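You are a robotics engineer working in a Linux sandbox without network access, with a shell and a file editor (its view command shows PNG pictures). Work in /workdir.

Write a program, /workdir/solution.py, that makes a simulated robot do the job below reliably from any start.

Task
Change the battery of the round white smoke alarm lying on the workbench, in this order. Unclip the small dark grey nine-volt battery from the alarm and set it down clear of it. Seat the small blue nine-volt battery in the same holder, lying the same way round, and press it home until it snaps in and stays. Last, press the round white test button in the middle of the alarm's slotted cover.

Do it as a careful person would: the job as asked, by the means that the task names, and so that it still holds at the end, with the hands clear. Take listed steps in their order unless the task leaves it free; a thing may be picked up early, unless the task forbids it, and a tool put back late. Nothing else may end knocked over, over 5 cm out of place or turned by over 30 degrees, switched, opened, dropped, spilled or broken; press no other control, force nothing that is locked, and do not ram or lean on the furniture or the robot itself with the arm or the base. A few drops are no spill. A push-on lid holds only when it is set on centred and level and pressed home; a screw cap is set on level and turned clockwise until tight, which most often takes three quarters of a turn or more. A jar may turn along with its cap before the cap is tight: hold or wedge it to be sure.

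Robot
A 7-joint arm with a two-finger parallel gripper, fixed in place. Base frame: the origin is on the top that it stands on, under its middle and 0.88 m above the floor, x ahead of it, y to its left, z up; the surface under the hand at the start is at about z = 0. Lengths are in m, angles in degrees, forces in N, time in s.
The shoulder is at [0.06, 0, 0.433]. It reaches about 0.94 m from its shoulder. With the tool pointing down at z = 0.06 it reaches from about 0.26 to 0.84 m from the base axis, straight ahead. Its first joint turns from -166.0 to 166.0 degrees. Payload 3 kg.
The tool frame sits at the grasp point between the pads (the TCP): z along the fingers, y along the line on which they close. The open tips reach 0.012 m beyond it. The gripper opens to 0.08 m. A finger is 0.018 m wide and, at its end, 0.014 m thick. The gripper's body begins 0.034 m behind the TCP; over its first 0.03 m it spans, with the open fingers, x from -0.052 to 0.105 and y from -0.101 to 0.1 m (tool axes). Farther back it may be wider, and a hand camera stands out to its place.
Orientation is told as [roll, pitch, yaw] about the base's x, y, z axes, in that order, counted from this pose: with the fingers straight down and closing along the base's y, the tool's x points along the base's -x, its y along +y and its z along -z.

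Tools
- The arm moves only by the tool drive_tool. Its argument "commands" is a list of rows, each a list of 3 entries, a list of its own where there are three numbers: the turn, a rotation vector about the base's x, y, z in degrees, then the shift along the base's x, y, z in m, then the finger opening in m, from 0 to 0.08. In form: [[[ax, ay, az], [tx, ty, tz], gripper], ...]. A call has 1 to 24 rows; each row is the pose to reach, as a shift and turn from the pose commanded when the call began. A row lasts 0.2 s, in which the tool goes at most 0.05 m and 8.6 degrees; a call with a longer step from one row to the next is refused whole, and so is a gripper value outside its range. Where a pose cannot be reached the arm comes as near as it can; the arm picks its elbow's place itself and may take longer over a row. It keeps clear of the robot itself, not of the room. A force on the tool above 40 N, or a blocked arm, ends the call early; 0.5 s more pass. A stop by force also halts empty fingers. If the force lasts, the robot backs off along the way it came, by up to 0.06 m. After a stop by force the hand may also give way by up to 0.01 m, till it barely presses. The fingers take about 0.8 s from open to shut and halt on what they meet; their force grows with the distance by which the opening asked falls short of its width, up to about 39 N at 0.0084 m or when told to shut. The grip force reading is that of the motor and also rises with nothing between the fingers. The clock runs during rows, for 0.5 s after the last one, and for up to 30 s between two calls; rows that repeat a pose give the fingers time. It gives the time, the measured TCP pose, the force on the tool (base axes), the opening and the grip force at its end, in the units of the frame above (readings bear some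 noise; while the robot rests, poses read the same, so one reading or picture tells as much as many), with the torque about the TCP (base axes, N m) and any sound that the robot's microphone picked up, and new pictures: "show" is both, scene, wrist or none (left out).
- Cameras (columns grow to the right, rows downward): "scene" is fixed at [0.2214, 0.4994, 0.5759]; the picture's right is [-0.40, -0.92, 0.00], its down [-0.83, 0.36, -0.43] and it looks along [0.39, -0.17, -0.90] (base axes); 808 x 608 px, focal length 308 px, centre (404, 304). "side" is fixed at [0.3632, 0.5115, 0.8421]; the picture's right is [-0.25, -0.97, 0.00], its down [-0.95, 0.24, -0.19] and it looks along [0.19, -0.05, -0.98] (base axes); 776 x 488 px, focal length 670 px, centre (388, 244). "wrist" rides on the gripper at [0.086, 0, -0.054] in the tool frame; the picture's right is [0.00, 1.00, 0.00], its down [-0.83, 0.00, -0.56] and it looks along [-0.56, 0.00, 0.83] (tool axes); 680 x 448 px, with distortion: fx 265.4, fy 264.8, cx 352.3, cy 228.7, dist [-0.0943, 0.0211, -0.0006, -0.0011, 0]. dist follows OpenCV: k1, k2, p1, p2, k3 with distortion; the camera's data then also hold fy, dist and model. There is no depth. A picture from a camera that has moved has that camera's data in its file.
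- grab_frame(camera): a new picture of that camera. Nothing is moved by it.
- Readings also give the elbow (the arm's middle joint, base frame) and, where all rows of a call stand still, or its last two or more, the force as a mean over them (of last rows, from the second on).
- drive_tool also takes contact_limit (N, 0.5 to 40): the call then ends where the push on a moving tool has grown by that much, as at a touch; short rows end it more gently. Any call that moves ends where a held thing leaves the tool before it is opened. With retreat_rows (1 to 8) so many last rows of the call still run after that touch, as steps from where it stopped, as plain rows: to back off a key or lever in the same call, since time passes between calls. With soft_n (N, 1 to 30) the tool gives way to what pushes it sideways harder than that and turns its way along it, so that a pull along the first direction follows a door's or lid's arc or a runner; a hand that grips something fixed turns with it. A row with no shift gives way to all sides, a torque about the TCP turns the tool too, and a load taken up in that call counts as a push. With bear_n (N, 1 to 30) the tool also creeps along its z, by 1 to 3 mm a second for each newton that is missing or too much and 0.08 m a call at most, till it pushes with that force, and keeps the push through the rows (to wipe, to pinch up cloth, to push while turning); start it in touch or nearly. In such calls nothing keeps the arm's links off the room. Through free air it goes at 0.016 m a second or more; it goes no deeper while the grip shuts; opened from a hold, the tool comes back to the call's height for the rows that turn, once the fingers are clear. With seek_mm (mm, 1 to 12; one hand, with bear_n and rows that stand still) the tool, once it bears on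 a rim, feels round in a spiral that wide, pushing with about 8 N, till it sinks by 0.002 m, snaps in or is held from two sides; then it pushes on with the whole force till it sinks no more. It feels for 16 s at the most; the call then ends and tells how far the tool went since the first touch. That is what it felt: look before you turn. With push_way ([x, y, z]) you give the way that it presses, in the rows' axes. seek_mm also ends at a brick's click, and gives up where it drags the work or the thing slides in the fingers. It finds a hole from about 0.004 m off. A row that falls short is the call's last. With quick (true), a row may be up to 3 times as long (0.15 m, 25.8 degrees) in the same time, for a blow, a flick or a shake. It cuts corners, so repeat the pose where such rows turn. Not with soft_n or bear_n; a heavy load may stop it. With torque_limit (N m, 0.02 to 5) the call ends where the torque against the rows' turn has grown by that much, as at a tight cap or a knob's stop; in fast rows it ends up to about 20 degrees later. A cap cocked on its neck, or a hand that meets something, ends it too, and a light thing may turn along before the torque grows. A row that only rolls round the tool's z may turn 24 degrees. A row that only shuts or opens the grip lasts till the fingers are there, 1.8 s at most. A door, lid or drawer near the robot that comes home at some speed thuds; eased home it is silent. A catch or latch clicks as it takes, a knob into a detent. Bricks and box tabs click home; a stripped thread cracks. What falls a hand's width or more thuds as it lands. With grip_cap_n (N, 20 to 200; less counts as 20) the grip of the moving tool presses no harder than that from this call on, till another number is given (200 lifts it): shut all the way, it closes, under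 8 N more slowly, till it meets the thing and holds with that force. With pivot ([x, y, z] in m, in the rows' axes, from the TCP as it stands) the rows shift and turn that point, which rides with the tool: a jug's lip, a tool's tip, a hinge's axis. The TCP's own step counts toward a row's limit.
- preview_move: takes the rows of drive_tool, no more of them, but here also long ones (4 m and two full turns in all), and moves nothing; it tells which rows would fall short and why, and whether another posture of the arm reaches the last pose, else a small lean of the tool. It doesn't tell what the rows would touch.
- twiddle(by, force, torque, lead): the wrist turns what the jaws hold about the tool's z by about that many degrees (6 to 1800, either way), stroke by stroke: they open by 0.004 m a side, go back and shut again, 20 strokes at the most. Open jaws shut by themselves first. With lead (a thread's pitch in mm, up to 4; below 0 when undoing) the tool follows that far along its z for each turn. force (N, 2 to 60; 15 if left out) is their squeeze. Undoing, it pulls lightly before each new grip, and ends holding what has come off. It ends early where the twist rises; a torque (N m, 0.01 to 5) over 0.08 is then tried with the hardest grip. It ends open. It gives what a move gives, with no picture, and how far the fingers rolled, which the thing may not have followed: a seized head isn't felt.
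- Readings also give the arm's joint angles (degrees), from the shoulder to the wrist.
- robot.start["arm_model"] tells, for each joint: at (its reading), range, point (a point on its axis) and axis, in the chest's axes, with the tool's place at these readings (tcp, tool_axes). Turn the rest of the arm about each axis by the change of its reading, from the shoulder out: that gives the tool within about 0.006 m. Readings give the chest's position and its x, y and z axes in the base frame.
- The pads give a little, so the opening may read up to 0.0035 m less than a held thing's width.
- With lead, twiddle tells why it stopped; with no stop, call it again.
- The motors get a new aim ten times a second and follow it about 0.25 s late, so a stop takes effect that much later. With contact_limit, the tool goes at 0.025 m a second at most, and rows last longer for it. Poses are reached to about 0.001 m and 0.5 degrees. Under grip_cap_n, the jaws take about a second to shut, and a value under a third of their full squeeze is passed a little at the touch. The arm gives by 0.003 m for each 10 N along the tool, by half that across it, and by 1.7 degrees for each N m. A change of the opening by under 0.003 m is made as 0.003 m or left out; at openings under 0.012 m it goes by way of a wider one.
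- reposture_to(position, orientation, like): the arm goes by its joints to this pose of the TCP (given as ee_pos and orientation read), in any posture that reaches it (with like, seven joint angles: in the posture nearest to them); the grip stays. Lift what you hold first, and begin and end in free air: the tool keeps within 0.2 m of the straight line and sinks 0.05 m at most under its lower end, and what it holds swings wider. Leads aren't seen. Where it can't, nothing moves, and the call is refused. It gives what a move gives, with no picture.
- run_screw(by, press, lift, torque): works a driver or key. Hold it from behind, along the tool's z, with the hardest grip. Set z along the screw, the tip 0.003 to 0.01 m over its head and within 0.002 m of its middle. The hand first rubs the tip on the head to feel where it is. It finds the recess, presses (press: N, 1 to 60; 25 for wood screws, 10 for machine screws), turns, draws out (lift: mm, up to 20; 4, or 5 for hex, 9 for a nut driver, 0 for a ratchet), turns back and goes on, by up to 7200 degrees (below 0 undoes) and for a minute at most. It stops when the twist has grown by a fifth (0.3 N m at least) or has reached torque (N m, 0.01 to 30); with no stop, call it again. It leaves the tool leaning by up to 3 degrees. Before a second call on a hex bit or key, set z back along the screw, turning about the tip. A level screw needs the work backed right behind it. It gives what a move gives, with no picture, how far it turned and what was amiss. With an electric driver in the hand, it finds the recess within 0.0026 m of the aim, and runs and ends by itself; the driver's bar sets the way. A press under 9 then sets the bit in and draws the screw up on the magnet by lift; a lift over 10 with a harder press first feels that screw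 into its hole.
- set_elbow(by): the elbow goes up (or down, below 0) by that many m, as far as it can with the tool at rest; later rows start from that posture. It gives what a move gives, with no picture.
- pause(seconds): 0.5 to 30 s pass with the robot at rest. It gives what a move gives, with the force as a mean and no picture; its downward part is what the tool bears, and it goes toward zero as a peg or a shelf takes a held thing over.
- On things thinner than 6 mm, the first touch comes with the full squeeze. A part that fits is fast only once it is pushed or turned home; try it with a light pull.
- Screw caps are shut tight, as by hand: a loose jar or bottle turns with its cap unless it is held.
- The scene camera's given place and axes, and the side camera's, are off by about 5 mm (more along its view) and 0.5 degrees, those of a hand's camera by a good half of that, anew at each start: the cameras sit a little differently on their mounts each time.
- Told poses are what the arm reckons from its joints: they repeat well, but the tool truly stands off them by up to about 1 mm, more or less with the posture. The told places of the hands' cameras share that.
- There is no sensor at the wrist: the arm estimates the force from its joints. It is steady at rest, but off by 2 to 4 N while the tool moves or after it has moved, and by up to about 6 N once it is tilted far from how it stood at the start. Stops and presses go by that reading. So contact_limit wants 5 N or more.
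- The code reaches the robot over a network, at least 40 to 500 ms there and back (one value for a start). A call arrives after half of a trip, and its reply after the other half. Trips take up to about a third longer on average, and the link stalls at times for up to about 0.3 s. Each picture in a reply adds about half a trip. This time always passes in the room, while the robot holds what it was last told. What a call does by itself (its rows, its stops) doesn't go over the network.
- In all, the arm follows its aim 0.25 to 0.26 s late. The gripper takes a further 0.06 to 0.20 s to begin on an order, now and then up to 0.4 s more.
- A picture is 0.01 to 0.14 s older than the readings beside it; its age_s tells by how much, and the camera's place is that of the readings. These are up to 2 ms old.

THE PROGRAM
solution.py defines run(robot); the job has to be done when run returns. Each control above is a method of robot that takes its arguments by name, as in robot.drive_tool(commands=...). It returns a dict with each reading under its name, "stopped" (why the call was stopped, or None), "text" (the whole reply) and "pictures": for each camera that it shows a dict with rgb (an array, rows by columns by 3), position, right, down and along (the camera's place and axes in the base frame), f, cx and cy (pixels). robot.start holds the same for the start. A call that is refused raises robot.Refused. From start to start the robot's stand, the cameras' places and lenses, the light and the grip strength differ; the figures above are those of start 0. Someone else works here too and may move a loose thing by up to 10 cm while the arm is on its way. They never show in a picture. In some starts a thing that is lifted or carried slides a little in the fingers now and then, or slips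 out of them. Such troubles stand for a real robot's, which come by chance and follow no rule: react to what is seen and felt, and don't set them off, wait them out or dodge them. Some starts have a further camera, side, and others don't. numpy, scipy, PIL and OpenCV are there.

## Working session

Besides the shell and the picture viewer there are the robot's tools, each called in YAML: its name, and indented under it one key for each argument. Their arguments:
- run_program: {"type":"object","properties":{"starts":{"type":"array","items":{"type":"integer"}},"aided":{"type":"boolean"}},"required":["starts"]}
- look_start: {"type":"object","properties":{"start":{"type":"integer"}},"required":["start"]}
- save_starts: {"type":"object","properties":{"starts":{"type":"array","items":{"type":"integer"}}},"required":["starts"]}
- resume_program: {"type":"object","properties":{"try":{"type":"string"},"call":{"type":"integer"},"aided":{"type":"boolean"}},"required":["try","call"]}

Start 0 reads:
time_s: 0.0
ee_pos: [0.402, 0.384, 0.2647]
orientation: [0.0, 0.0, 0.0]
force: [0.0, 0.0, 0.0]
moment: [0.0, 0.0, 0.0]
finger_gap: 0.08
gripper_force: 0.0
joint angles: [46.3, 9.2, 2.0, 134.4, -0.5, 36.4, 48.7]
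elbow: [0.1489, 0.0969, 0.732]
chest position: [-0.0001, -0.0001, 0.4331]
chest axes: [[1.0, 0.0, 0.0], [0.0, 1.0, 0.0], [0.0, 0.0, 1.0]]
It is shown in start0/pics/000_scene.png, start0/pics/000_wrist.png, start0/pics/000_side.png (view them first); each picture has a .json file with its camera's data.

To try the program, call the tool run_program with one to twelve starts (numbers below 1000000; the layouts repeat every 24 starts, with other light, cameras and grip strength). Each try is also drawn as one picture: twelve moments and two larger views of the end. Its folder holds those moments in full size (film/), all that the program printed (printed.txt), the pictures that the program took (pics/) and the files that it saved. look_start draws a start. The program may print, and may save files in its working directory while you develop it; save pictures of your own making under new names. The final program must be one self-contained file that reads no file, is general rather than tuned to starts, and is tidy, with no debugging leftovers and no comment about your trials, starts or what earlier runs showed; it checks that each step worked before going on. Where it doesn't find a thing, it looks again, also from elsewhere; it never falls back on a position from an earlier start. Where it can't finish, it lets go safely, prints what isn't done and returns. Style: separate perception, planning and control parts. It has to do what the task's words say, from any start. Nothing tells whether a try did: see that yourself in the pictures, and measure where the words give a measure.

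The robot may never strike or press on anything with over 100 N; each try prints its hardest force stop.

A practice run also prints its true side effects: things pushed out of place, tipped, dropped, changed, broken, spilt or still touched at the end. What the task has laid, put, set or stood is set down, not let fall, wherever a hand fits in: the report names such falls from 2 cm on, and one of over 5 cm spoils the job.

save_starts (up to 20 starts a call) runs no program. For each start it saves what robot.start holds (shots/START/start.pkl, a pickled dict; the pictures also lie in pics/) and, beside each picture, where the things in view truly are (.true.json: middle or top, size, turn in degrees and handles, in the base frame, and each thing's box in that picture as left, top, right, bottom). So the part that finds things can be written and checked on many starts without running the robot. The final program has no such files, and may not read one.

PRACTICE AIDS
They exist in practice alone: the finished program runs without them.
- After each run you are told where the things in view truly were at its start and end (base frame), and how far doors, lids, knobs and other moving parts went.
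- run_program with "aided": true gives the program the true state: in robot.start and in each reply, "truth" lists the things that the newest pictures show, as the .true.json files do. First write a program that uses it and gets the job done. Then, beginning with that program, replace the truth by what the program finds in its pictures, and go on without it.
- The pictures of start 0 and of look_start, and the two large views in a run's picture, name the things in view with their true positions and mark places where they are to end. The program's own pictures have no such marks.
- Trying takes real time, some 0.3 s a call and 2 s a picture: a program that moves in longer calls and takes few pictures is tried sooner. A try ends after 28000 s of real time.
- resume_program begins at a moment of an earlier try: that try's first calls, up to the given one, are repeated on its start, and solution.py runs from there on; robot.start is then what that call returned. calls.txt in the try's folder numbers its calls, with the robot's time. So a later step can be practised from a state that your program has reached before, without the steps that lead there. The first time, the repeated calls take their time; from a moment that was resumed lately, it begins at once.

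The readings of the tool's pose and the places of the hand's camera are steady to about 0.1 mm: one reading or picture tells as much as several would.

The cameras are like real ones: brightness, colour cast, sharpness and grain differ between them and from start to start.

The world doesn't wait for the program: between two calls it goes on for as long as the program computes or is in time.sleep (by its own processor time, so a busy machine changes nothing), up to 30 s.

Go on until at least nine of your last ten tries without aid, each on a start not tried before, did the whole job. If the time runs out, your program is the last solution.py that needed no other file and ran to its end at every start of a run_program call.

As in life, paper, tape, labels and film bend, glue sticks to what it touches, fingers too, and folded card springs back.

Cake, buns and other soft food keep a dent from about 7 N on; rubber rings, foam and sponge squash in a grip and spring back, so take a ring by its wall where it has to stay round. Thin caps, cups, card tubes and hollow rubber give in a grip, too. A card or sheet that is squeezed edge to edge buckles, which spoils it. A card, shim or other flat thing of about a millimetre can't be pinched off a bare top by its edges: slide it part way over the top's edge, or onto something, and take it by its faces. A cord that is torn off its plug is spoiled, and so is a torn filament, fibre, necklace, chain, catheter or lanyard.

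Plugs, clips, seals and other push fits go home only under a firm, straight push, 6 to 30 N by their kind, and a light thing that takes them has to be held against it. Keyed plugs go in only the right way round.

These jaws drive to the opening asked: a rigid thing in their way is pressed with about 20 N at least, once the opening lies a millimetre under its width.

```bash
cd /workdir; ls -laR . | head -50; cat start0/pics/*.json; nproc; free -g; python3 -c "import cv2, scipy, numpy; print(cv2.__version__, scipy.__version__, numpy.__version__)"
```

```text
.:
total 16
drwxr-xr-x  4 agent agent 4096 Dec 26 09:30 .
drwxr-xr-x 22 root  root  4096 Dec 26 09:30 ..
drwxr-xr-x  2 agent agent 4096 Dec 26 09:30 pics
drwxr-xr-x  3 agent agent 4096 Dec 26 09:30 start0

./pics:
total 8
drwxr-xr-x 2 agent agent 4096 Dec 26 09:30 .
drwxr-xr-x 4 agent agent 4096 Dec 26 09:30 ..

./start0:
total 12
drwxr-xr-x 3 agent agent 4096 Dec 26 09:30 .
drwxr-xr-x 4 agent agent 4096 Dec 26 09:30 ..
drwxr-xr-x 2 agent agent 4096 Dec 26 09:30 pics

./start0/pics:
total 1732
drwxr-xr-x 2 agent agent   4096 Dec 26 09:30 .
drwxr-xr-x 3 agent agent   4096 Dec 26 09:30 ..
-rw-r--r-- 1 agent agent    199 Jan  1  1970 000_scene.json
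-rw-r--r-- 1 agent agent 777474 Jan  1  1970 000_scene.png
-rw-r--r-- 1 agent agent    199 Jan  1  1970 000_side.json
-rw-r--r-- 1 agent agent 534271 Jan  1  1970 000_side.png
-rw-r--r-- 1 agent agent    276 Jan  1  1970 000_wrist.json
-rw-r--r-- 1 agent agent 438102 Jan  1  1970 000_wrist.png
{"position": [0.2214, 0.4994, 0.5759], "right": [-0.3975, -0.9176, 0.0], "down": [-0.8291, 0.3591, -0.4285], "along": [0.3932, -0.1703, -0.9035], "f": 308.0, "cx": 404.0, "cy": 304.0, "age_s": 0.075}{"position": [0.3632, 0.5115, 0.8421], "right": [-0.2461, -0.9693, 0.0], "down": [-0.9509, 0.2414, -0.1937], "along": [0.1878, -0.0477, -0.9811], "f": 670.4, "cx": 388.0, "cy": 244.0, "age_s": 0.082}{"position": [0.3154, 0.3833, 0.3185], "right": [0.001, 1.0, -0.0007], "down": [0.8271, -0.0005, 0.5622], "along": [0.5622, -0.0012, -0.8271], "f": 265.4, "cx": 352.3, "cy": 228.7, "fy": 264.8, "dist": [-0.0943, 0.0211, -0.0006, -0.0011, 0], "model": "radial", "age_s": 0.035}2
               total        used        free      shared  buff/cache   available
Mem:               3           0           3           0           0           3
Swap:              0           0           0
4.12.0 1.16.1 2.3.5
```

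View /workdir/start0/pics/000_scene.png

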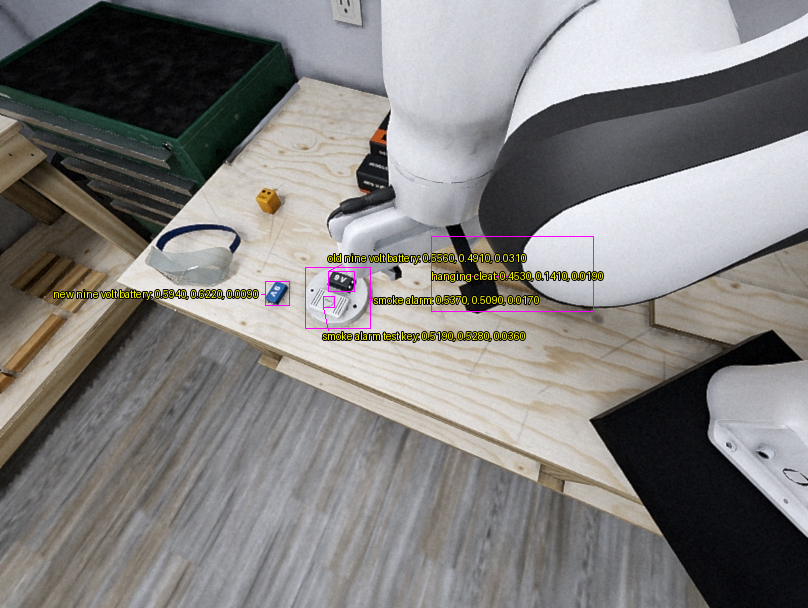

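View /workdir/start0/pics/000_wrist.png

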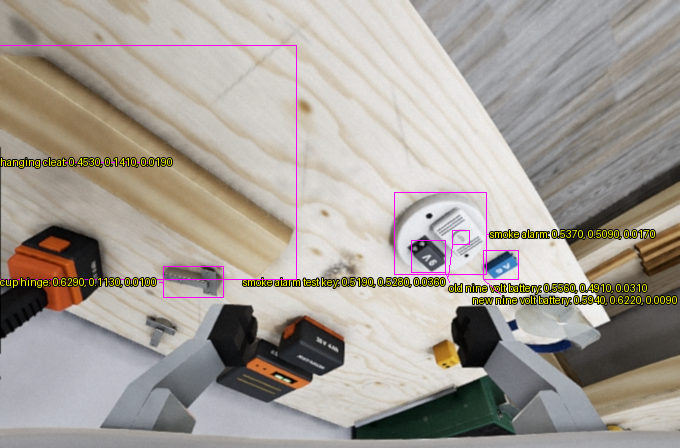

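View /workdir/start0/pics/000_side.png

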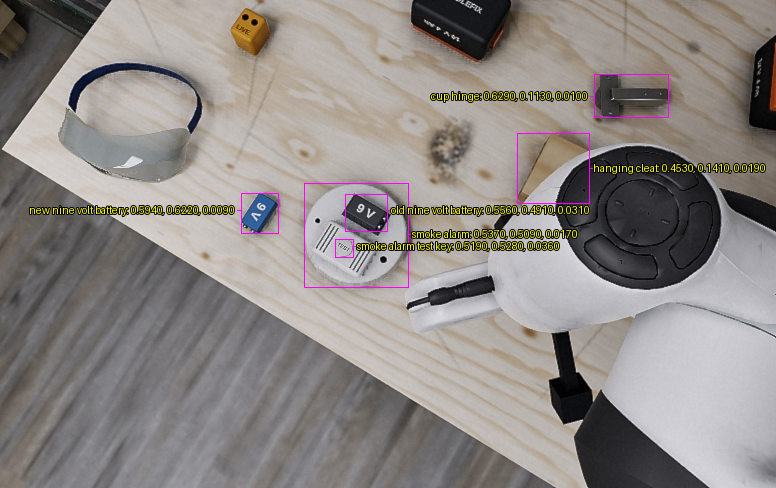

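save_starts:
  starts: [0,1,2,3,4,5,6,7,8,9,10,11]

```text
shots/0: start.pkl, pics/000_scene.true.json, pics/000_wrist.true.json, pics/000_side.true.json
shots/1: start.pkl, pics/000_scene.true.json, pics/000_wrist.true.json, pics/000_side.true.json
shots/2: start.pkl, pics/000_scene.true.json, pics/000_wrist.true.json, pics/000_side.true.json
shots/3: start.pkl, pics/000_scene.true.json, pics/000_wrist.true.json, pics/000_side.true.json
shots/4: start.pkl, pics/000_scene.true.json, pics/000_wrist.true.json, pics/000_side.true.json
shots/5: start.pkl, pics/000_scene.true.json, pics/000_wrist.true.json, pics/000_side.true.json
shots/6: start.pkl, pics/000_scene.true.json, pics/000_wrist.true.json, pics/000_side.true.json
shots/7: start.pkl, pics/000_scene.true.json, pics/000_wrist.true.json, pics/000_side.true.json
shots/8: start.pkl, pics/000_scene.true.json, pics/000_wrist.true.json, pics/000_side.true.json
shots/9: start.pkl, pics/000_scene.true.json, pics/000_wrist.true.json, pics/000_side.true.json
shots/10: start.pkl, pics/000_scene.true.json, pics/000_wrist.true.json, pics/000_side.true.json
shots/11: start.pkl, pics/000_scene.true.json, pics/000_wrist.true.json, pics/000_side.true.json
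```

```bash
cd /workdir; ls shots/0 shots/0/pics; cat shots/0/pics/000_side.true.json; echo; python3 -c "
import pickle
d=pickle.load(open('shots/0/start.pkl','rb'))
for k,v in d.items():
    if k=='pictures':
        for c,p in v.items(): print(c,{a:(b if a!='rgb' else b.shape) for a,b in p.items()})
    else: print(k,repr(v))
"
```

```text
shots/0:
pics
start.pkl

shots/0/pics:
000_scene.json
000_scene.png
000_scene.true.json
000_side.json
000_side.png
000_side.true.json
000_wrist.json
000_wrist.png
000_wrist.true.json
{"time_s": 0.0, "things": [{"name": "smoke alarm", "centre": [0.537, 0.509, 0.017], "size": [0.128, 0.128, 0.034], "yaw": -135.0, "tilt": 0, "foot_top_z": [0.0, 0.034], "box": [304, 183, 408, 287]}, {"name": "smoke alarm test key", "centre": [0.519, 0.528, 0.036], "handles": [[0.519, 0.527, 0.038]], "moves": "slides", "axis": [0.0, 0.0, -1.0], "now": -0.0, "shut_open": [0.0, 0.002], "box": [335, 239, 353, 257]}, {"name": "old nine volt battery", "centre": [0.556, 0.491, 0.031], "size": [0.045, 0.026, 0.017], "yaw": -135.0, "tilt": 0, "foot_top_z": [0.023, 0.04], "box": [345, 194, 387, 231]}, {"name": "hanging cleat", "centre": [0.453, 0.141, 0.019], "size": [0.34, 0.088, 0.038], "yaw": -132.0, "tilt": 0, "foot_top_z": [0.0, 0.038], "box": [517, 133, 589, 203]}, {"name": "new nine volt battery", "centre": [0.594, 0.622, 0.009], "size": [0.045, 0.026, 0.017], "yaw": 135.0, "tilt": 0, "foot_top_z": [0.0, 0.017], "box": [241, 193, 278, 233]}, {"name": "cup hinge", "centre": [0.629, 0.113, 0.01], "size": [0.091, 0.06, 0.02], "yaw": -105.0, "tilt": 0, "foot_top_z": [0.0, 0.02], "box": [594, 74, 668, 117]}]}
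stopped None
text 'time_s: 0.0\nee_pos: [0.402, 0.384, 0.2647]\norientation: [0.0, 0.0, 0.0]\nforce: [0.0, 0.0, 0.0]\nmoment: [0.0, 0.0, 0.0]\nfinger_gap: 0.08\ngripper_force: 0.0\njoint angles: [46.3, 9.2, 2.0, 134.4, -0.5, 36.4, 48.7]\nelbow: [0.1489, 0.0969, 0.732]\nchest position: [-0.0001, -0.0001, 0.4331]\nchest axes: [[1.0, 0.0, 0.0], [0.0, 1.0, 0.0], [0.0, 0.0, 1.0]]'
time_s 0.0
ee_pos [0.402, 0.384, 0.2647]
orientation [0.0, 0.0, 0.0]
force [0.0, 0.0, 0.0]
moment [0.0, 0.0, 0.0]
finger_gap 0.08
gripper_force 0.0
joint angles [46.3, 9.2, 2.0, 134.4, -0.5, 36.4, 48.7]
elbow [0.1489, 0.0969, 0.732]
chest position [-0.0001, -0.0001, 0.4331]
chest axes [[1.0, 0.0, 0.0], [0.0, 1.0, 0.0], [0.0, 0.0, 1.0]]
scene {'position': array([0.2214, 0.4994, 0.5759]), 'right': array([-0.3975, -0.9176,  0.    ]), 'down': array([-0.8291,  0.3591, -0.4285]), 'along': array([ 0.3932, -0.1703, -0.9035]), 'f': 308.0, 'cx': 404.0, 'cy': 304.0, 'age_s': 0.075, 'rgb': (608, 808, 3)}
wrist {'position': array([0.3154, 0.3833, 0.3185]), 'right': array([ 1.e-03,  1.e+00, -7.e-04]), 'down': array([ 8.271e-01, -5.000e-04,  5.622e-01]), 'along': array([ 0.5622, -0.0012, -0.8271]), 'f': 265.4, 'cx': 352.3, 'cy': 228.7, 'fy': 264.8, 'dist': array([-0.0943,  0.0211, -0.0006, -0.0011,  0.    ]), 'model': 'radial', 'age_s': 0.035, 'rgb': (448, 680, 3)}
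side {'position': array([0.3632, 0.5115, 0.8421]), 'right': array([-0.2461, -0.9693,  0.    ]), 'down': array([-0.9509,  0.2414, -0.1937]), 'along': array([ 0.1878, -0.0477, -0.9811]), 'f': 670.4, 'cx': 388.0, 'cy': 244.0, 'age_s': 0.082, 'rgb': (488, 776, 3)}
arm_model {'at': [46.33, 9.2, 1.97, 134.38, -0.53, 36.43, 48.71], 'range': [[-164.0, 164.0], [-99.0, 99.0], [-164.0, 164.0], [6.0, 174.0], [-164.0, 164.0], [-33.0, 179.0], [-209.0, 119.0]], 'point': [[0.06, 0.0, 0.0], [0.06, 0.0, 0.0], [0.0949, 0.0366, 0.312], [0.149, 0.0974, 0.2988], [0.3439, 0.318, 0.0388], [0.3439, 0.318, 0.0388], [0.402, 0.3841, -0.0682]], 'axis': [[0.0, 0.0, 1.0], [-0.7234, 0.6905, 0.0], [0.1104, 0.1157, 0.9871], [-0.7463, 0.6656, 0.0055], [0.3919, 0.4461, -0.8047], [-0.7512, 0.66, 0.0], [-0.0001, -0.0001, -1.0]], 'slides': [False, False, False, False, False, False, False], 'tcp': [0.402, 0.3841, -0.1682], 'tool_axes': [[-1.0, 0.0002, 0.0001], [0.0002, 1.0, -0.0001], [-0.0001, -0.0001, -1.0]]}
```

save_starts:
  starts: [12,13,14,15,16,17,18,19,20,21,22,23]

```text
shots/12: start.pkl, pics/000_scene.true.json, pics/000_wrist.true.json, pics/000_side.true.json
shots/13: start.pkl, pics/000_scene.true.json, pics/000_wrist.true.json, pics/000_side.true.json
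shots/14: start.pkl, pics/000_scene.true.json, pics/000_wrist.true.json, pics/000_side.true.json
shots/15: start.pkl, pics/000_scene.true.json, pics/000_wrist.true.json, pics/000_side.true.json
shots/16: start.pkl, pics/000_scene.true.json, pics/000_wrist.true.json, pics/000_side.true.json
shots/17: start.pkl, pics/000_scene.true.json, pics/000_wrist.true.json, pics/000_side.true.json
shots/18: start.pkl, pics/000_scene.true.json, pics/000_wrist.true.json, pics/000_side.true.json
shots/19: start.pkl, pics/000_scene.true.json, pics/000_wrist.true.json, pics/000_side.true.json
shots/20: start.pkl, pics/000_scene.true.json, pics/000_wrist.true.json, pics/000_side.true.json
shots/21: start.pkl, pics/000_scene.true.json, pics/000_wrist.true.json, pics/000_side.true.json
shots/22: start.pkl, pics/000_scene.true.json, pics/000_wrist.true.json, pics/000_side.true.json
shots/23: start.pkl, pics/000_scene.true.json, pics/000_wrist.true.json, pics/000_side.true.json
```

```bash
cd /workdir; cat > summ.py <<'E'
import pickle,json,glob,numpy as np,cv2
for s in range(24):
    d=pickle.load(open(f'shots/{s}/start.pkl','rb'))
    th={}
    for f in glob.glob(f'shots/{s}/pics/*.true.json'):
        for t in json.load(open(f))['things']: th[t['name']]=t
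    print(s,d['ee_pos'],d['orientation'],list(d['pictures']),[ (c,p['rgb'].shape[:2],p['f']) for c,p in d['pictures'].items()], d['chest position'])
    for n,t in th.items():
        print('    ',n,t['centre'],t.get('size'),t.get('yaw'),t.get('handles',''))
E
python3 summ.py
```

```text
0 [0.402, 0.384, 0.2647] [0.0, 0.0, 0.0] ['scene', 'wrist', 'side'] [('scene', (608, 808), 308.0), ('wrist', (448, 680), 265.4), ('side', (488, 776), 670.4)] [-0.0001, -0.0001, 0.4331]
     smoke alarm [0.537, 0.509, 0.017] [0.128, 0.128, 0.034] -135.0 
     smoke alarm test key [0.519, 0.528, 0.036] None None [[0.519, 0.527, 0.038]]
     old nine volt battery [0.556, 0.491, 0.031] [0.045, 0.026, 0.017] -135.0 
     hanging cleat [0.453, 0.141, 0.019] [0.34, 0.088, 0.038] -132.0 
     new nine volt battery [0.594, 0.622, 0.009] [0.045, 0.026, 0.017] 135.0 
     cup hinge [0.629, 0.113, 0.01] [0.091, 0.06, 0.02] -105.0 
1 [0.3646, 0.3594, 0.2497] [0.0, -0.1, 0.0] ['scene', 'wrist', 'side'] [('scene', (608, 808), 401.2), ('wrist', (448, 680), 265.4), ('side', (488, 776), 602.7)] [0.0001, -0.0001, 0.433]
     smoke alarm [0.502, 0.544, 0.017] [0.128, 0.128, 0.034] -135.0 
     smoke alarm test key [0.484, 0.563, 0.036] None None [[0.484, 0.563, 0.038]]
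     hanging cleat [0.417, 0.177, 0.019] [0.34, 0.088, 0.038] -132.0 
     old nine volt battery [0.521, 0.526, 0.031] [0.045, 0.026, 0.017] -135.0 
     cup hinge [0.593, 0.148, 0.01] [0.091, 0.06, 0.02] -105.0 
     cordless drill chuck [0.484, -0.015, 0.19] None None 
     new nine volt battery [0.559, 0.657, 0.009] [0.045, 0.026, 0.017] 135.0 
     cordless drill trigger [0.524, -0.033, 0.145] None None [[0.517, -0.03, 0.145]]
     battery pack [0.752, 0.342, 0.031] [0.112, 0.074, 0.062] -135.0 
2 [0.3925, 0.2861, 0.2344] [0.0, -0.1, 0.0] ['scene', 'wrist', 'side'] [('scene', (608, 808), 327.8), ('wrist', (448, 680), 265.4), ('side', (488, 776), 670.4)] [0.0, -0.0, 0.433]
     smoke alarm [0.467, 0.509, 0.017] [0.128, 0.128, 0.034] -135.0 
     smoke alarm test key [0.448, 0.527, 0.036] None None [[0.448, 0.527, 0.038]]
     hanging cleat [0.382, 0.141, 0.019] [0.34, 0.088, 0.038] -132.0 
     old nine volt battery [0.485, 0.491, 0.031] [0.045, 0.026, 0.017] -135.0 
     cup hinge [0.558, 0.113, 0.01] [0.091, 0.06, 0.02] -105.0 
     cordless drill chuck [0.449, -0.05, 0.19] None None 
     battery pack [0.518, -0.082, 0.031] [0.112, 0.074, 0.062] 155.0 
     cordless drill [0.529, -0.087, 0.141] [0.136, 0.062, 0.158] 155.0 
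     new nine volt battery [0.524, 0.622, 0.009] [0.045, 0.026, 0.017] 135.0 
3 [0.3657, 0.2297, 0.261] [-0.2, 0.2, 0.0] ['scene', 'wrist', 'side'] [('scene', (608, 808), 337.2), ('wrist', (448, 680), 265.4), ('side', (488, 776), 634.1)] [0.0001, 0.0003, 0.4329]
     smoke alarm [0.537, 0.509, 0.017] [0.128, 0.128, 0.034] -135.0 
     smoke alarm test key [0.519, 0.527, 0.036] None None [[0.519, 0.527, 0.038]]
     hanging cleat [0.453, 0.141, 0.019] [0.34, 0.088, 0.038] -132.0 
     cordless drill chuck [0.519, -0.05, 0.19] None None 
     cordless drill trigger [0.56, -0.069, 0.145] None None [[0.552, -0.065, 0.145]]
     cordless drill direction switch [0.586, -0.074, 0.226] None None [[0.586, -0.074, 0.228]]
     cup hinge [0.629, 0.113, 0.01] [0.091, 0.06, 0.02] -105.0 
     old nine volt battery [0.556, 0.491, 0.031] [0.045, 0.026, 0.017] -135.0 
     cordless drill [0.599, -0.087, 0.141] [0.136, 0.062, 0.158] 155.0 
     battery pack [0.589, -0.082, 0.031] [0.112, 0.074, 0.062] 155.0 
4 [0.1191, 0.3976, 0.2575] [0.0, 0.0, 0.0] ['scene', 'wrist', 'side'] [('scene', (608, 808), 383.9), ('wrist', (448, 680), 265.4), ('side', (488, 776), 670.4)] [-0.0001, -0.0001, 0.433]
     smoke alarm [0.502, 0.544, 0.017] [0.128, 0.128, 0.034] -135.0 
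     smoke alarm test key [0.484, 0.563, 0.036] None None [[0.484, 0.563, 0.038]]
     hanging cleat [0.417, 0.177, 0.019] [0.34, 0.088, 0.038] -132.0 
5 [0.0788, 0.4784, 0.2392] [0.0, 0.0, 0.1] ['scene', 'wrist', 'side'] [('scene', (608, 808), 312.2), ('wrist', (448, 680), 265.4), ('side', (488, 776), 626.1)] [0.0002, -0.0001, 0.4331]
     smoke alarm [0.467, 0.509, 0.017] [0.128, 0.128, 0.034] -135.0 
     smoke alarm test key [0.448, 0.527, 0.036] None None [[0.448, 0.527, 0.038]]
6 [0.2591, 0.4166, 0.2889] [0.0, 0.0, 0.0] ['scene', 'wrist', 'side'] [('scene', (608, 808), 316.0), ('wrist', (448, 680), 265.4), ('side', (488, 776), 599.3)] [-0.0001, -0.0, 0.433]
     smoke alarm [0.537, 0.509, 0.017] [0.128, 0.128, 0.034] -135.0 
     smoke alarm test key [0.519, 0.528, 0.036] None None [[0.519, 0.527, 0.038]]
     old nine volt battery [0.556, 0.491, 0.031] [0.045, 0.026, 0.017] -135.0 
     hanging cleat [0.453, 0.141, 0.019] [0.34, 0.088, 0.038] -132.0 
7 [0.03, 0.5175, 0.2724] [0.0, 0.0, -0.1] ['scene', 'wrist', 'side'] [('scene', (608, 808), 376.4), ('wrist', (448, 680), 265.4), ('side', (488, 776), 670.4)] [-0.0001, 0.0002, 0.4331]
     smoke alarm [0.502, 0.544, 0.017] [0.128, 0.128, 0.034] -135.0 
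     smoke alarm test key [0.484, 0.563, 0.036] None None [[0.484, 0.563, 0.038]]
8 [0.4129, 0.2544, 0.2565] [0.0, 0.1, 0.0] ['scene', 'wrist', 'side'] [('scene', (608, 808), 331.3), ('wrist', (448, 680), 265.4), ('side', (488, 776), 670.4)] [-0.0002, 0.0001, 0.4329]
     smoke alarm [0.467, 0.509, 0.017] [0.128, 0.128, 0.034] -135.0 
     smoke alarm test key [0.448, 0.527, 0.036] None None [[0.448, 0.527, 0.038]]
     hanging cleat [0.382, 0.141, 0.019] [0.34, 0.088, 0.038] -132.0 
     cordless drill chuck [0.449, -0.05, 0.19] None None 
     cup hinge [0.558, 0.113, 0.01] [0.091, 0.06, 0.02] -105.0 
     old nine volt battery [0.485, 0.491, 0.031] [0.045, 0.026, 0.017] -135.0 
     cordless drill trigger [0.489, -0.069, 0.145] None None [[0.482, -0.065, 0.145]]
     cordless drill [0.529, -0.087, 0.141] [0.136, 0.062, 0.158] 155.0 
     battery pack [0.518, -0.082, 0.031] [0.112, 0.074, 0.062] 155.0 
9 [0.4692, 0.1226, 0.3172] [0.0, 0.0, 0.0] ['scene', 'wrist', 'side'] [('scene', (608, 808), 365.4), ('wrist', (448, 680), 265.4), ('side', (488, 776), 670.4)] [-0.0001, 0.0001, 0.433]
     smoke alarm [0.502, 0.544, 0.017] [0.128, 0.128, 0.034] -135.0 
     smoke alarm test key [0.484, 0.563, 0.036] None None [[0.484, 0.563, 0.038]]
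     cordless drill chuck [0.484, -0.015, 0.19] None None 
     cordless drill direction switch [0.55, -0.039, 0.226] None None [[0.55, -0.039, 0.228]]
     cordless drill trigger [0.524, -0.033, 0.145] None None [[0.517, -0.03, 0.145]]
     cordless drill [0.564, -0.052, 0.141] [0.136, 0.062, 0.158] 155.0 
     hanging cleat [0.417, 0.177, 0.019] [0.34, 0.088, 0.038] -132.0 
     cup hinge [0.759, 0.011, 0.01] [0.091, 0.06, 0.02] -35.0 
     battery pack [0.553, -0.047, 0.031] [0.112, 0.074, 0.062] 155.0 
10 [0.4769, 0.089, 0.3135] [0.0, 0.0, 0.0] ['scene', 'wrist', 'side'] [('scene', (608, 808), 321.9), ('wrist', (448, 680), 265.4), ('side', (488, 776), 670.4)] [0.0001, -0.0001, 0.4328]
     smoke alarm [0.467, 0.509, 0.017] [0.128, 0.128, 0.034] -135.0 
     smoke alarm test key [0.448, 0.527, 0.036] None None [[0.448, 0.527, 0.038]]
     cordless drill chuck [0.449, -0.05, 0.19] None None 
     cordless drill direction switch [0.515, -0.074, 0.226] None None [[0.515, -0.074, 0.228]]
     cordless drill trigger [0.489, -0.069, 0.145] None None [[0.482, -0.065, 0.145]]
     cordless drill [0.529, -0.087, 0.141] [0.136, 0.062, 0.158] 155.0 
     hanging cleat [0.382, 0.141, 0.019] [0.34, 0.088, 0.038] -132.0 
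     cup hinge [0.724, -0.024, 0.01] [0.091, 0.06, 0.02] -35.0 
     battery pack [0.717, 0.307, 0.031] [0.112, 0.074, 0.062] -135.0 
     battery charger plug [0.868, -0.034, 0.195] [0.03, 0.042, 0.043] -135.0 
     spanner [0.689, -0.173, 0.589] [0.174, 0.03, 0.009] 123.0 [[0.689, -0.173, 0.588]]
11 [0.4589, 0.3209, 0.3102] [0.0, 0.0, 0.0] ['scene', 'wrist', 'side'] [('scene', (608, 808), 333.5), ('wrist', (448, 680), 265.4), ('side', (488, 776), 670.4)] [0.0001, -0.0001, 0.4331]
     smoke alarm [0.502, 0.544, 0.017] [0.128, 0.128, 0.034] -135.0 
     smoke alarm test key [0.484, 0.563, 0.036] None None [[0.484, 0.563, 0.038]]
     hanging cleat [0.417, 0.177, 0.019] [0.34, 0.088, 0.038] -132.0 
     old nine volt battery [0.521, 0.526, 0.031] [0.045, 0.026, 0.017] -135.0 
     cordless drill chuck [0.484, -0.015, 0.19] None None 
     cup hinge [0.593, 0.148, 0.01] [0.091, 0.06, 0.02] -105.0 
     cordless drill direction switch [0.55, -0.039, 0.226] None None [[0.55, -0.039, 0.228]]
     cordless drill trigger [0.524, -0.033, 0.145] None None [[0.517, -0.03, 0.145]]
     battery pack [0.752, 0.342, 0.031] [0.112, 0.074, 0.062] -135.0 
     cordless drill [0.564, -0.052, 0.141] [0.136, 0.062, 0.158] 155.0 
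12 [0.4543, 0.1699, 0.2398] [0.0, 0.0, 0.0] ['scene', 'wrist', 'side'] [('scene', (608, 808), 302.5), ('wrist', (448, 680), 265.4), ('side', (488, 776), 670.4)] [-0.0001, 0.0001, 0.433]
     smoke alarm [0.467, 0.509, 0.017] [0.128, 0.128, 0.034] -135.0 
     smoke alarm test key [0.448, 0.527, 0.036] None None [[0.448, 0.527, 0.038]]
     cordless drill chuck [0.449, -0.05, 0.19] None None 
     hanging cleat [0.382, 0.141, 0.019] [0.34, 0.088, 0.038] -132.0 
     cup hinge [0.724, -0.024, 0.01] [0.091, 0.06, 0.02] -35.0 
     cordless drill trigger [0.489, -0.069, 0.145] None None [[0.482, -0.065, 0.145]]
     cordless drill [0.529, -0.087, 0.141] [0.136, 0.062, 0.158] 155.0 
     battery pack [0.717, 0.307, 0.031] [0.112, 0.074, 0.062] -135.0 
     old nine volt battery [0.485, 0.491, 0.031] [0.045, 0.026, 0.017] -135.0 
13 [0.0105, 0.479, 0.2659] [0.0, 0.0, 0.0] ['scene', 'wrist', 'side'] [('scene', (608, 808), 341.6), ('wrist', (448, 680), 265.4), ('side', (488, 776), 670.4)] [0.0001, 0.0001, 0.4329]
     smoke alarm [0.502, 0.544, 0.017] [0.128, 0.128, 0.034] -135.0 
     smoke alarm test key [0.484, 0.563, 0.036] None None [[0.484, 0.563, 0.038]]
14 [0.2935, 0.3778, 0.3095] [-0.1, 0.0, 0.0] ['scene', 'wrist', 'side'] [('scene', (608, 808), 338.2), ('wrist', (448, 680), 265.4), ('side', (488, 776), 670.4)] [0.0, 0.0001, 0.433]
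     smoke alarm [0.467, 0.509, 0.017] [0.128, 0.128, 0.034] -135.0 
     smoke alarm test key [0.448, 0.527, 0.036] None None [[0.448, 0.527, 0.038]]
     old nine volt battery [0.485, 0.491, 0.031] [0.045, 0.026, 0.017] -135.0 
     hanging cleat [0.382, 0.141, 0.019] [0.34, 0.088, 0.038] -132.0 
15 [0.3583, 0.2438, 0.2323] [0.0, 0.0, 0.0] ['scene', 'wrist', 'side'] [('scene', (608, 808), 352.3), ('wrist', (448, 680), 265.4), ('side', (488, 776), 627.4)] [0.0001, 0.0001, 0.4329]
     smoke alarm [0.502, 0.544, 0.017] [0.128, 0.128, 0.034] -135.0 
     smoke alarm test key [0.484, 0.563, 0.036] None None [[0.484, 0.563, 0.038]]
     hanging cleat [0.417, 0.177, 0.019] [0.34, 0.088, 0.038] -132.0 
     cordless drill chuck [0.484, -0.015, 0.19] None None 
     cordless drill trigger [0.524, -0.033, 0.145] None None [[0.517, -0.03, 0.145]]
     cup hinge [0.593, 0.148, 0.01] [0.091, 0.06, 0.02] -105.0 
     cordless drill [0.564, -0.052, 0.141] [0.136, 0.062, 0.158] 155.0 
     old nine volt battery [0.521, 0.526, 0.031] [0.045, 0.026, 0.017] -135.0 
     battery pack [0.553, -0.047, 0.031] [0.112, 0.074, 0.062] 155.0 
16 [0.1804, 0.3897, 0.3275] [0.0, 0.0, 0.0] ['scene', 'wrist', 'side'] [('scene', (608, 808), 401.6), ('wrist', (448, 680), 265.4), ('side', (488, 776), 660.0)] [-0.0002, 0.0, 0.4331]
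     smoke alarm [0.467, 0.509, 0.017] [0.128, 0.128, 0.034] -135.0 
     smoke alarm test key [0.448, 0.527, 0.036] None None [[0.448, 0.527, 0.038]]
     old nine volt battery [0.485, 0.491, 0.031] [0.045, 0.026, 0.017] -135.0 
     hanging cleat [0.382, 0.141, 0.019] [0.34, 0.088, 0.038] -132.0 
17 [0.5583, 0.0401, 0.2552] [0.0, 0.0, 0.0] ['scene', 'wrist', 'side'] [('scene', (608, 808), 288.4), ('wrist', (448, 680), 265.4), ('side', (488, 776), 670.4)] [0.0, 0.0001, 0.433]
     smoke alarm [0.467, 0.509, 0.017] [0.128, 0.128, 0.034] -135.0 
     smoke alarm test key [0.448, 0.527, 0.036] None None [[0.448, 0.527, 0.038]]
     cordless drill direction switch [0.515, -0.074, 0.226] None None [[0.515, -0.074, 0.228]]
     cordless drill chuck [0.449, -0.05, 0.19] None None 
     cordless drill [0.529, -0.087, 0.141] [0.136, 0.062, 0.158] 155.0 
     cordless drill trigger [0.489, -0.069, 0.145] None None [[0.482, -0.065, 0.145]]
     battery pack [0.717, 0.307, 0.031] [0.112, 0.074, 0.062] -135.0 
     cup hinge [0.724, -0.024, 0.01] [0.091, 0.06, 0.02] -35.0 
     hanging cleat [0.382, 0.141, 0.019] [0.34, 0.088, 0.038] -132.0 
     battery charger plug [0.868, -0.034, 0.195] [0.03, 0.042, 0.043] -135.0 
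     battery charger cord [0.884, 0.019, 0.053] None None 
     spanner [0.689, -0.173, 0.589] [0.174, 0.03, 0.009] 123.0 [[0.689, -0.173, 0.588]]
18 [0.4956, 0.0558, 0.283] [0.0, 0.0, -0.1] ['scene', 'wrist', 'side'] [('scene', (608, 808), 332.4), ('wrist', (448, 680), 265.4), ('side', (488, 776), 670.4)] [0.0001, 0.0, 0.4331]
     smoke alarm [0.467, 0.509, 0.017] [0.128, 0.128, 0.034] -135.0 
     smoke alarm test key [0.448, 0.527, 0.036] None None [[0.448, 0.527, 0.038]]
     cordless drill direction switch [0.515, -0.074, 0.226] None None [[0.515, -0.074, 0.228]]
     cordless drill chuck [0.449, -0.05, 0.19] None None 
     cordless drill trigger [0.489, -0.069, 0.145] None None [[0.482, -0.065, 0.145]]
     cordless drill [0.529, -0.087, 0.141] [0.136, 0.062, 0.158] 155.0 
     battery pack [0.717, 0.307, 0.031] [0.112, 0.074, 0.062] -135.0 
     cup hinge [0.724, -0.024, 0.01] [0.091, 0.06, 0.02] -35.0 
     hanging cleat [0.382, 0.141, 0.019] [0.34, 0.088, 0.038] -132.0 
     battery charger plug [0.868, -0.034, 0.195] [0.03, 0.042, 0.043] -135.0 
19 [0.4688, 0.3062, 0.3178] [0.1, -0.1, -0.1] ['scene', 'wrist', 'side'] [('scene', (608, 808), 316.4), ('wrist', (448, 680), 265.4), ('side', (488, 776), 670.4)] [-0.0001, -0.0001, 0.433]
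     smoke alarm [0.467, 0.509, 0.017] [0.128, 0.128, 0.034] -135.0 
     smoke alarm test key [0.448, 0.527, 0.036] None None [[0.448, 0.527, 0.038]]
     old nine volt battery [0.485, 0.491, 0.031] [0.045, 0.026, 0.017] -135.0 
     hanging cleat [0.382, 0.141, 0.019] [0.34, 0.088, 0.038] -132.0 
     cup hinge [0.558, 0.113, 0.01] [0.091, 0.06, 0.02] -105.0 
     cordless drill chuck [0.449, -0.05, 0.19] None None 
     battery pack [0.717, 0.307, 0.031] [0.112, 0.074, 0.062] -135.0 
     cordless drill direction switch [0.515, -0.074, 0.226] None None [[0.515, -0.074, 0.228]]
     cordless drill trigger [0.489, -0.069, 0.145] None None [[0.482, -0.065, 0.145]]
     cordless drill [0.529, -0.087, 0.141] [0.136, 0.062, 0.158] 155.0 
     new nine volt battery [0.524, 0.622, 0.009] [0.045, 0.026, 0.017] 135.0 
20 [0.4951, 0.2055, 0.2331] [0.0, -0.1, 0.0] ['scene', 'wrist', 'side'] [('scene', (608, 808), 327.5), ('wrist', (448, 680), 265.4), ('side', (488, 776), 670.4)] [0.0001, -0.0001, 0.4331]
     smoke alarm [0.467, 0.509, 0.017] [0.128, 0.128, 0.034] -135.0 
     smoke alarm test key [0.448, 0.528, 0.036] None None [[0.448, 0.527, 0.038]]
     cup hinge [0.724, -0.024, 0.01] [0.091, 0.06, 0.02] -35.0 
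     hanging cleat [0.382, 0.141, 0.019] [0.34, 0.088, 0.038] -132.0 
     cordless drill chuck [0.449, -0.05, 0.19] None None 
     cordless drill trigger [0.489, -0.069, 0.145] None None [[0.482, -0.065, 0.145]]
     cordless drill [0.529, -0.087, 0.141] [0.136, 0.062, 0.158] 155.0 
     battery pack [0.518, -0.082, 0.031] [0.112, 0.074, 0.062] 155.0 
     old nine volt battery [0.485, 0.491, 0.031] [0.045, 0.026, 0.017] -135.0 
     battery charger plug [0.868, -0.034, 0.195] [0.03, 0.042, 0.043] -135.0 
21 [0.1013, 0.4099, 0.2297] [0.0, 0.0, 0.0] ['scene', 'wrist', 'side'] [('scene', (608, 808), 385.1), ('wrist', (448, 680), 265.4), ('side', (488, 776), 619.8)] [-0.0, -0.0003, 0.4331]
     smoke alarm [0.467, 0.509, 0.017] [0.128, 0.128, 0.034] -135.0 
     smoke alarm test key [0.448, 0.527, 0.036] None None [[0.448, 0.527, 0.038]]
     old nine volt battery [0.485, 0.491, 0.031] [0.045, 0.026, 0.017] -135.0 
     hanging cleat [0.382, 0.141, 0.019] [0.34, 0.088, 0.038] -132.0 
22 [0.4067, 0.287, 0.2376] [0.0, 0.0, 0.0] ['scene', 'wrist', 'side'] [('scene', (608, 808), 339.7), ('wrist', (448, 680), 265.4), ('side', (488, 776), 660.6)] [-0.0001, 0.0001, 0.433]
     smoke alarm [0.467, 0.509, 0.017] [0.128, 0.128, 0.034] -135.0 
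     smoke alarm test key [0.448, 0.527, 0.036] None None [[0.448, 0.527, 0.038]]
     hanging cleat [0.382, 0.141, 0.019] [0.34, 0.088, 0.038] -132.0 
     old nine volt battery [0.485, 0.491, 0.031] [0.045, 0.026, 0.017] -135.0 
     cup hinge [0.558, 0.113, 0.01] [0.091, 0.06, 0.02] -105.0 
     cordless drill chuck [0.449, -0.05, 0.19] None None 
     battery pack [0.518, -0.082, 0.031] [0.112, 0.074, 0.062] 155.0 
     cordless drill [0.529, -0.087, 0.141] [0.136, 0.062, 0.158] 155.0 
     new nine volt battery [0.524, 0.622, 0.009] [0.045, 0.026, 0.017] 135.0 
23 [0.0023, 0.4342, 0.2666] [0.1, 0.1, 0.1] ['scene', 'wrist', 'side'] [('scene', (608, 808), 319.8), ('wrist', (448, 680), 265.4), ('side', (488, 776), 670.4)] [-0.0001, -0.0, 0.4329]
     smoke alarm [0.467, 0.509, 0.017] [0.128, 0.128, 0.034] -135.0 
     smoke alarm test key [0.448, 0.527, 0.036] None None [[0.448, 0.527, 0.038]]
```

```bash
cd /workdir; mkdir -p v; cat > mont.py <<'E'
import cv2,numpy as np
for cam in ['scene','wrist']:
  for k in range(4):
    ims=[]
    for s in range(k*6,k*6+6):
        im=cv2.imread(f'shots/{s}/pics/000_{cam}.png')
        im=cv2.resize(im,(660,480 if cam=='scene' else 435)); cv2.putText(im,str(s),(10,30),0,1,(0,0,255),2)
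        ims.append(im)
    cv2.imwrite(f'v/m_{cam}{k}.jpg',np.vstack([np.hstack(ims[:3]),np.hstack(ims[3:])]))
E
python3 mont.py
```

```text
(no output)
```

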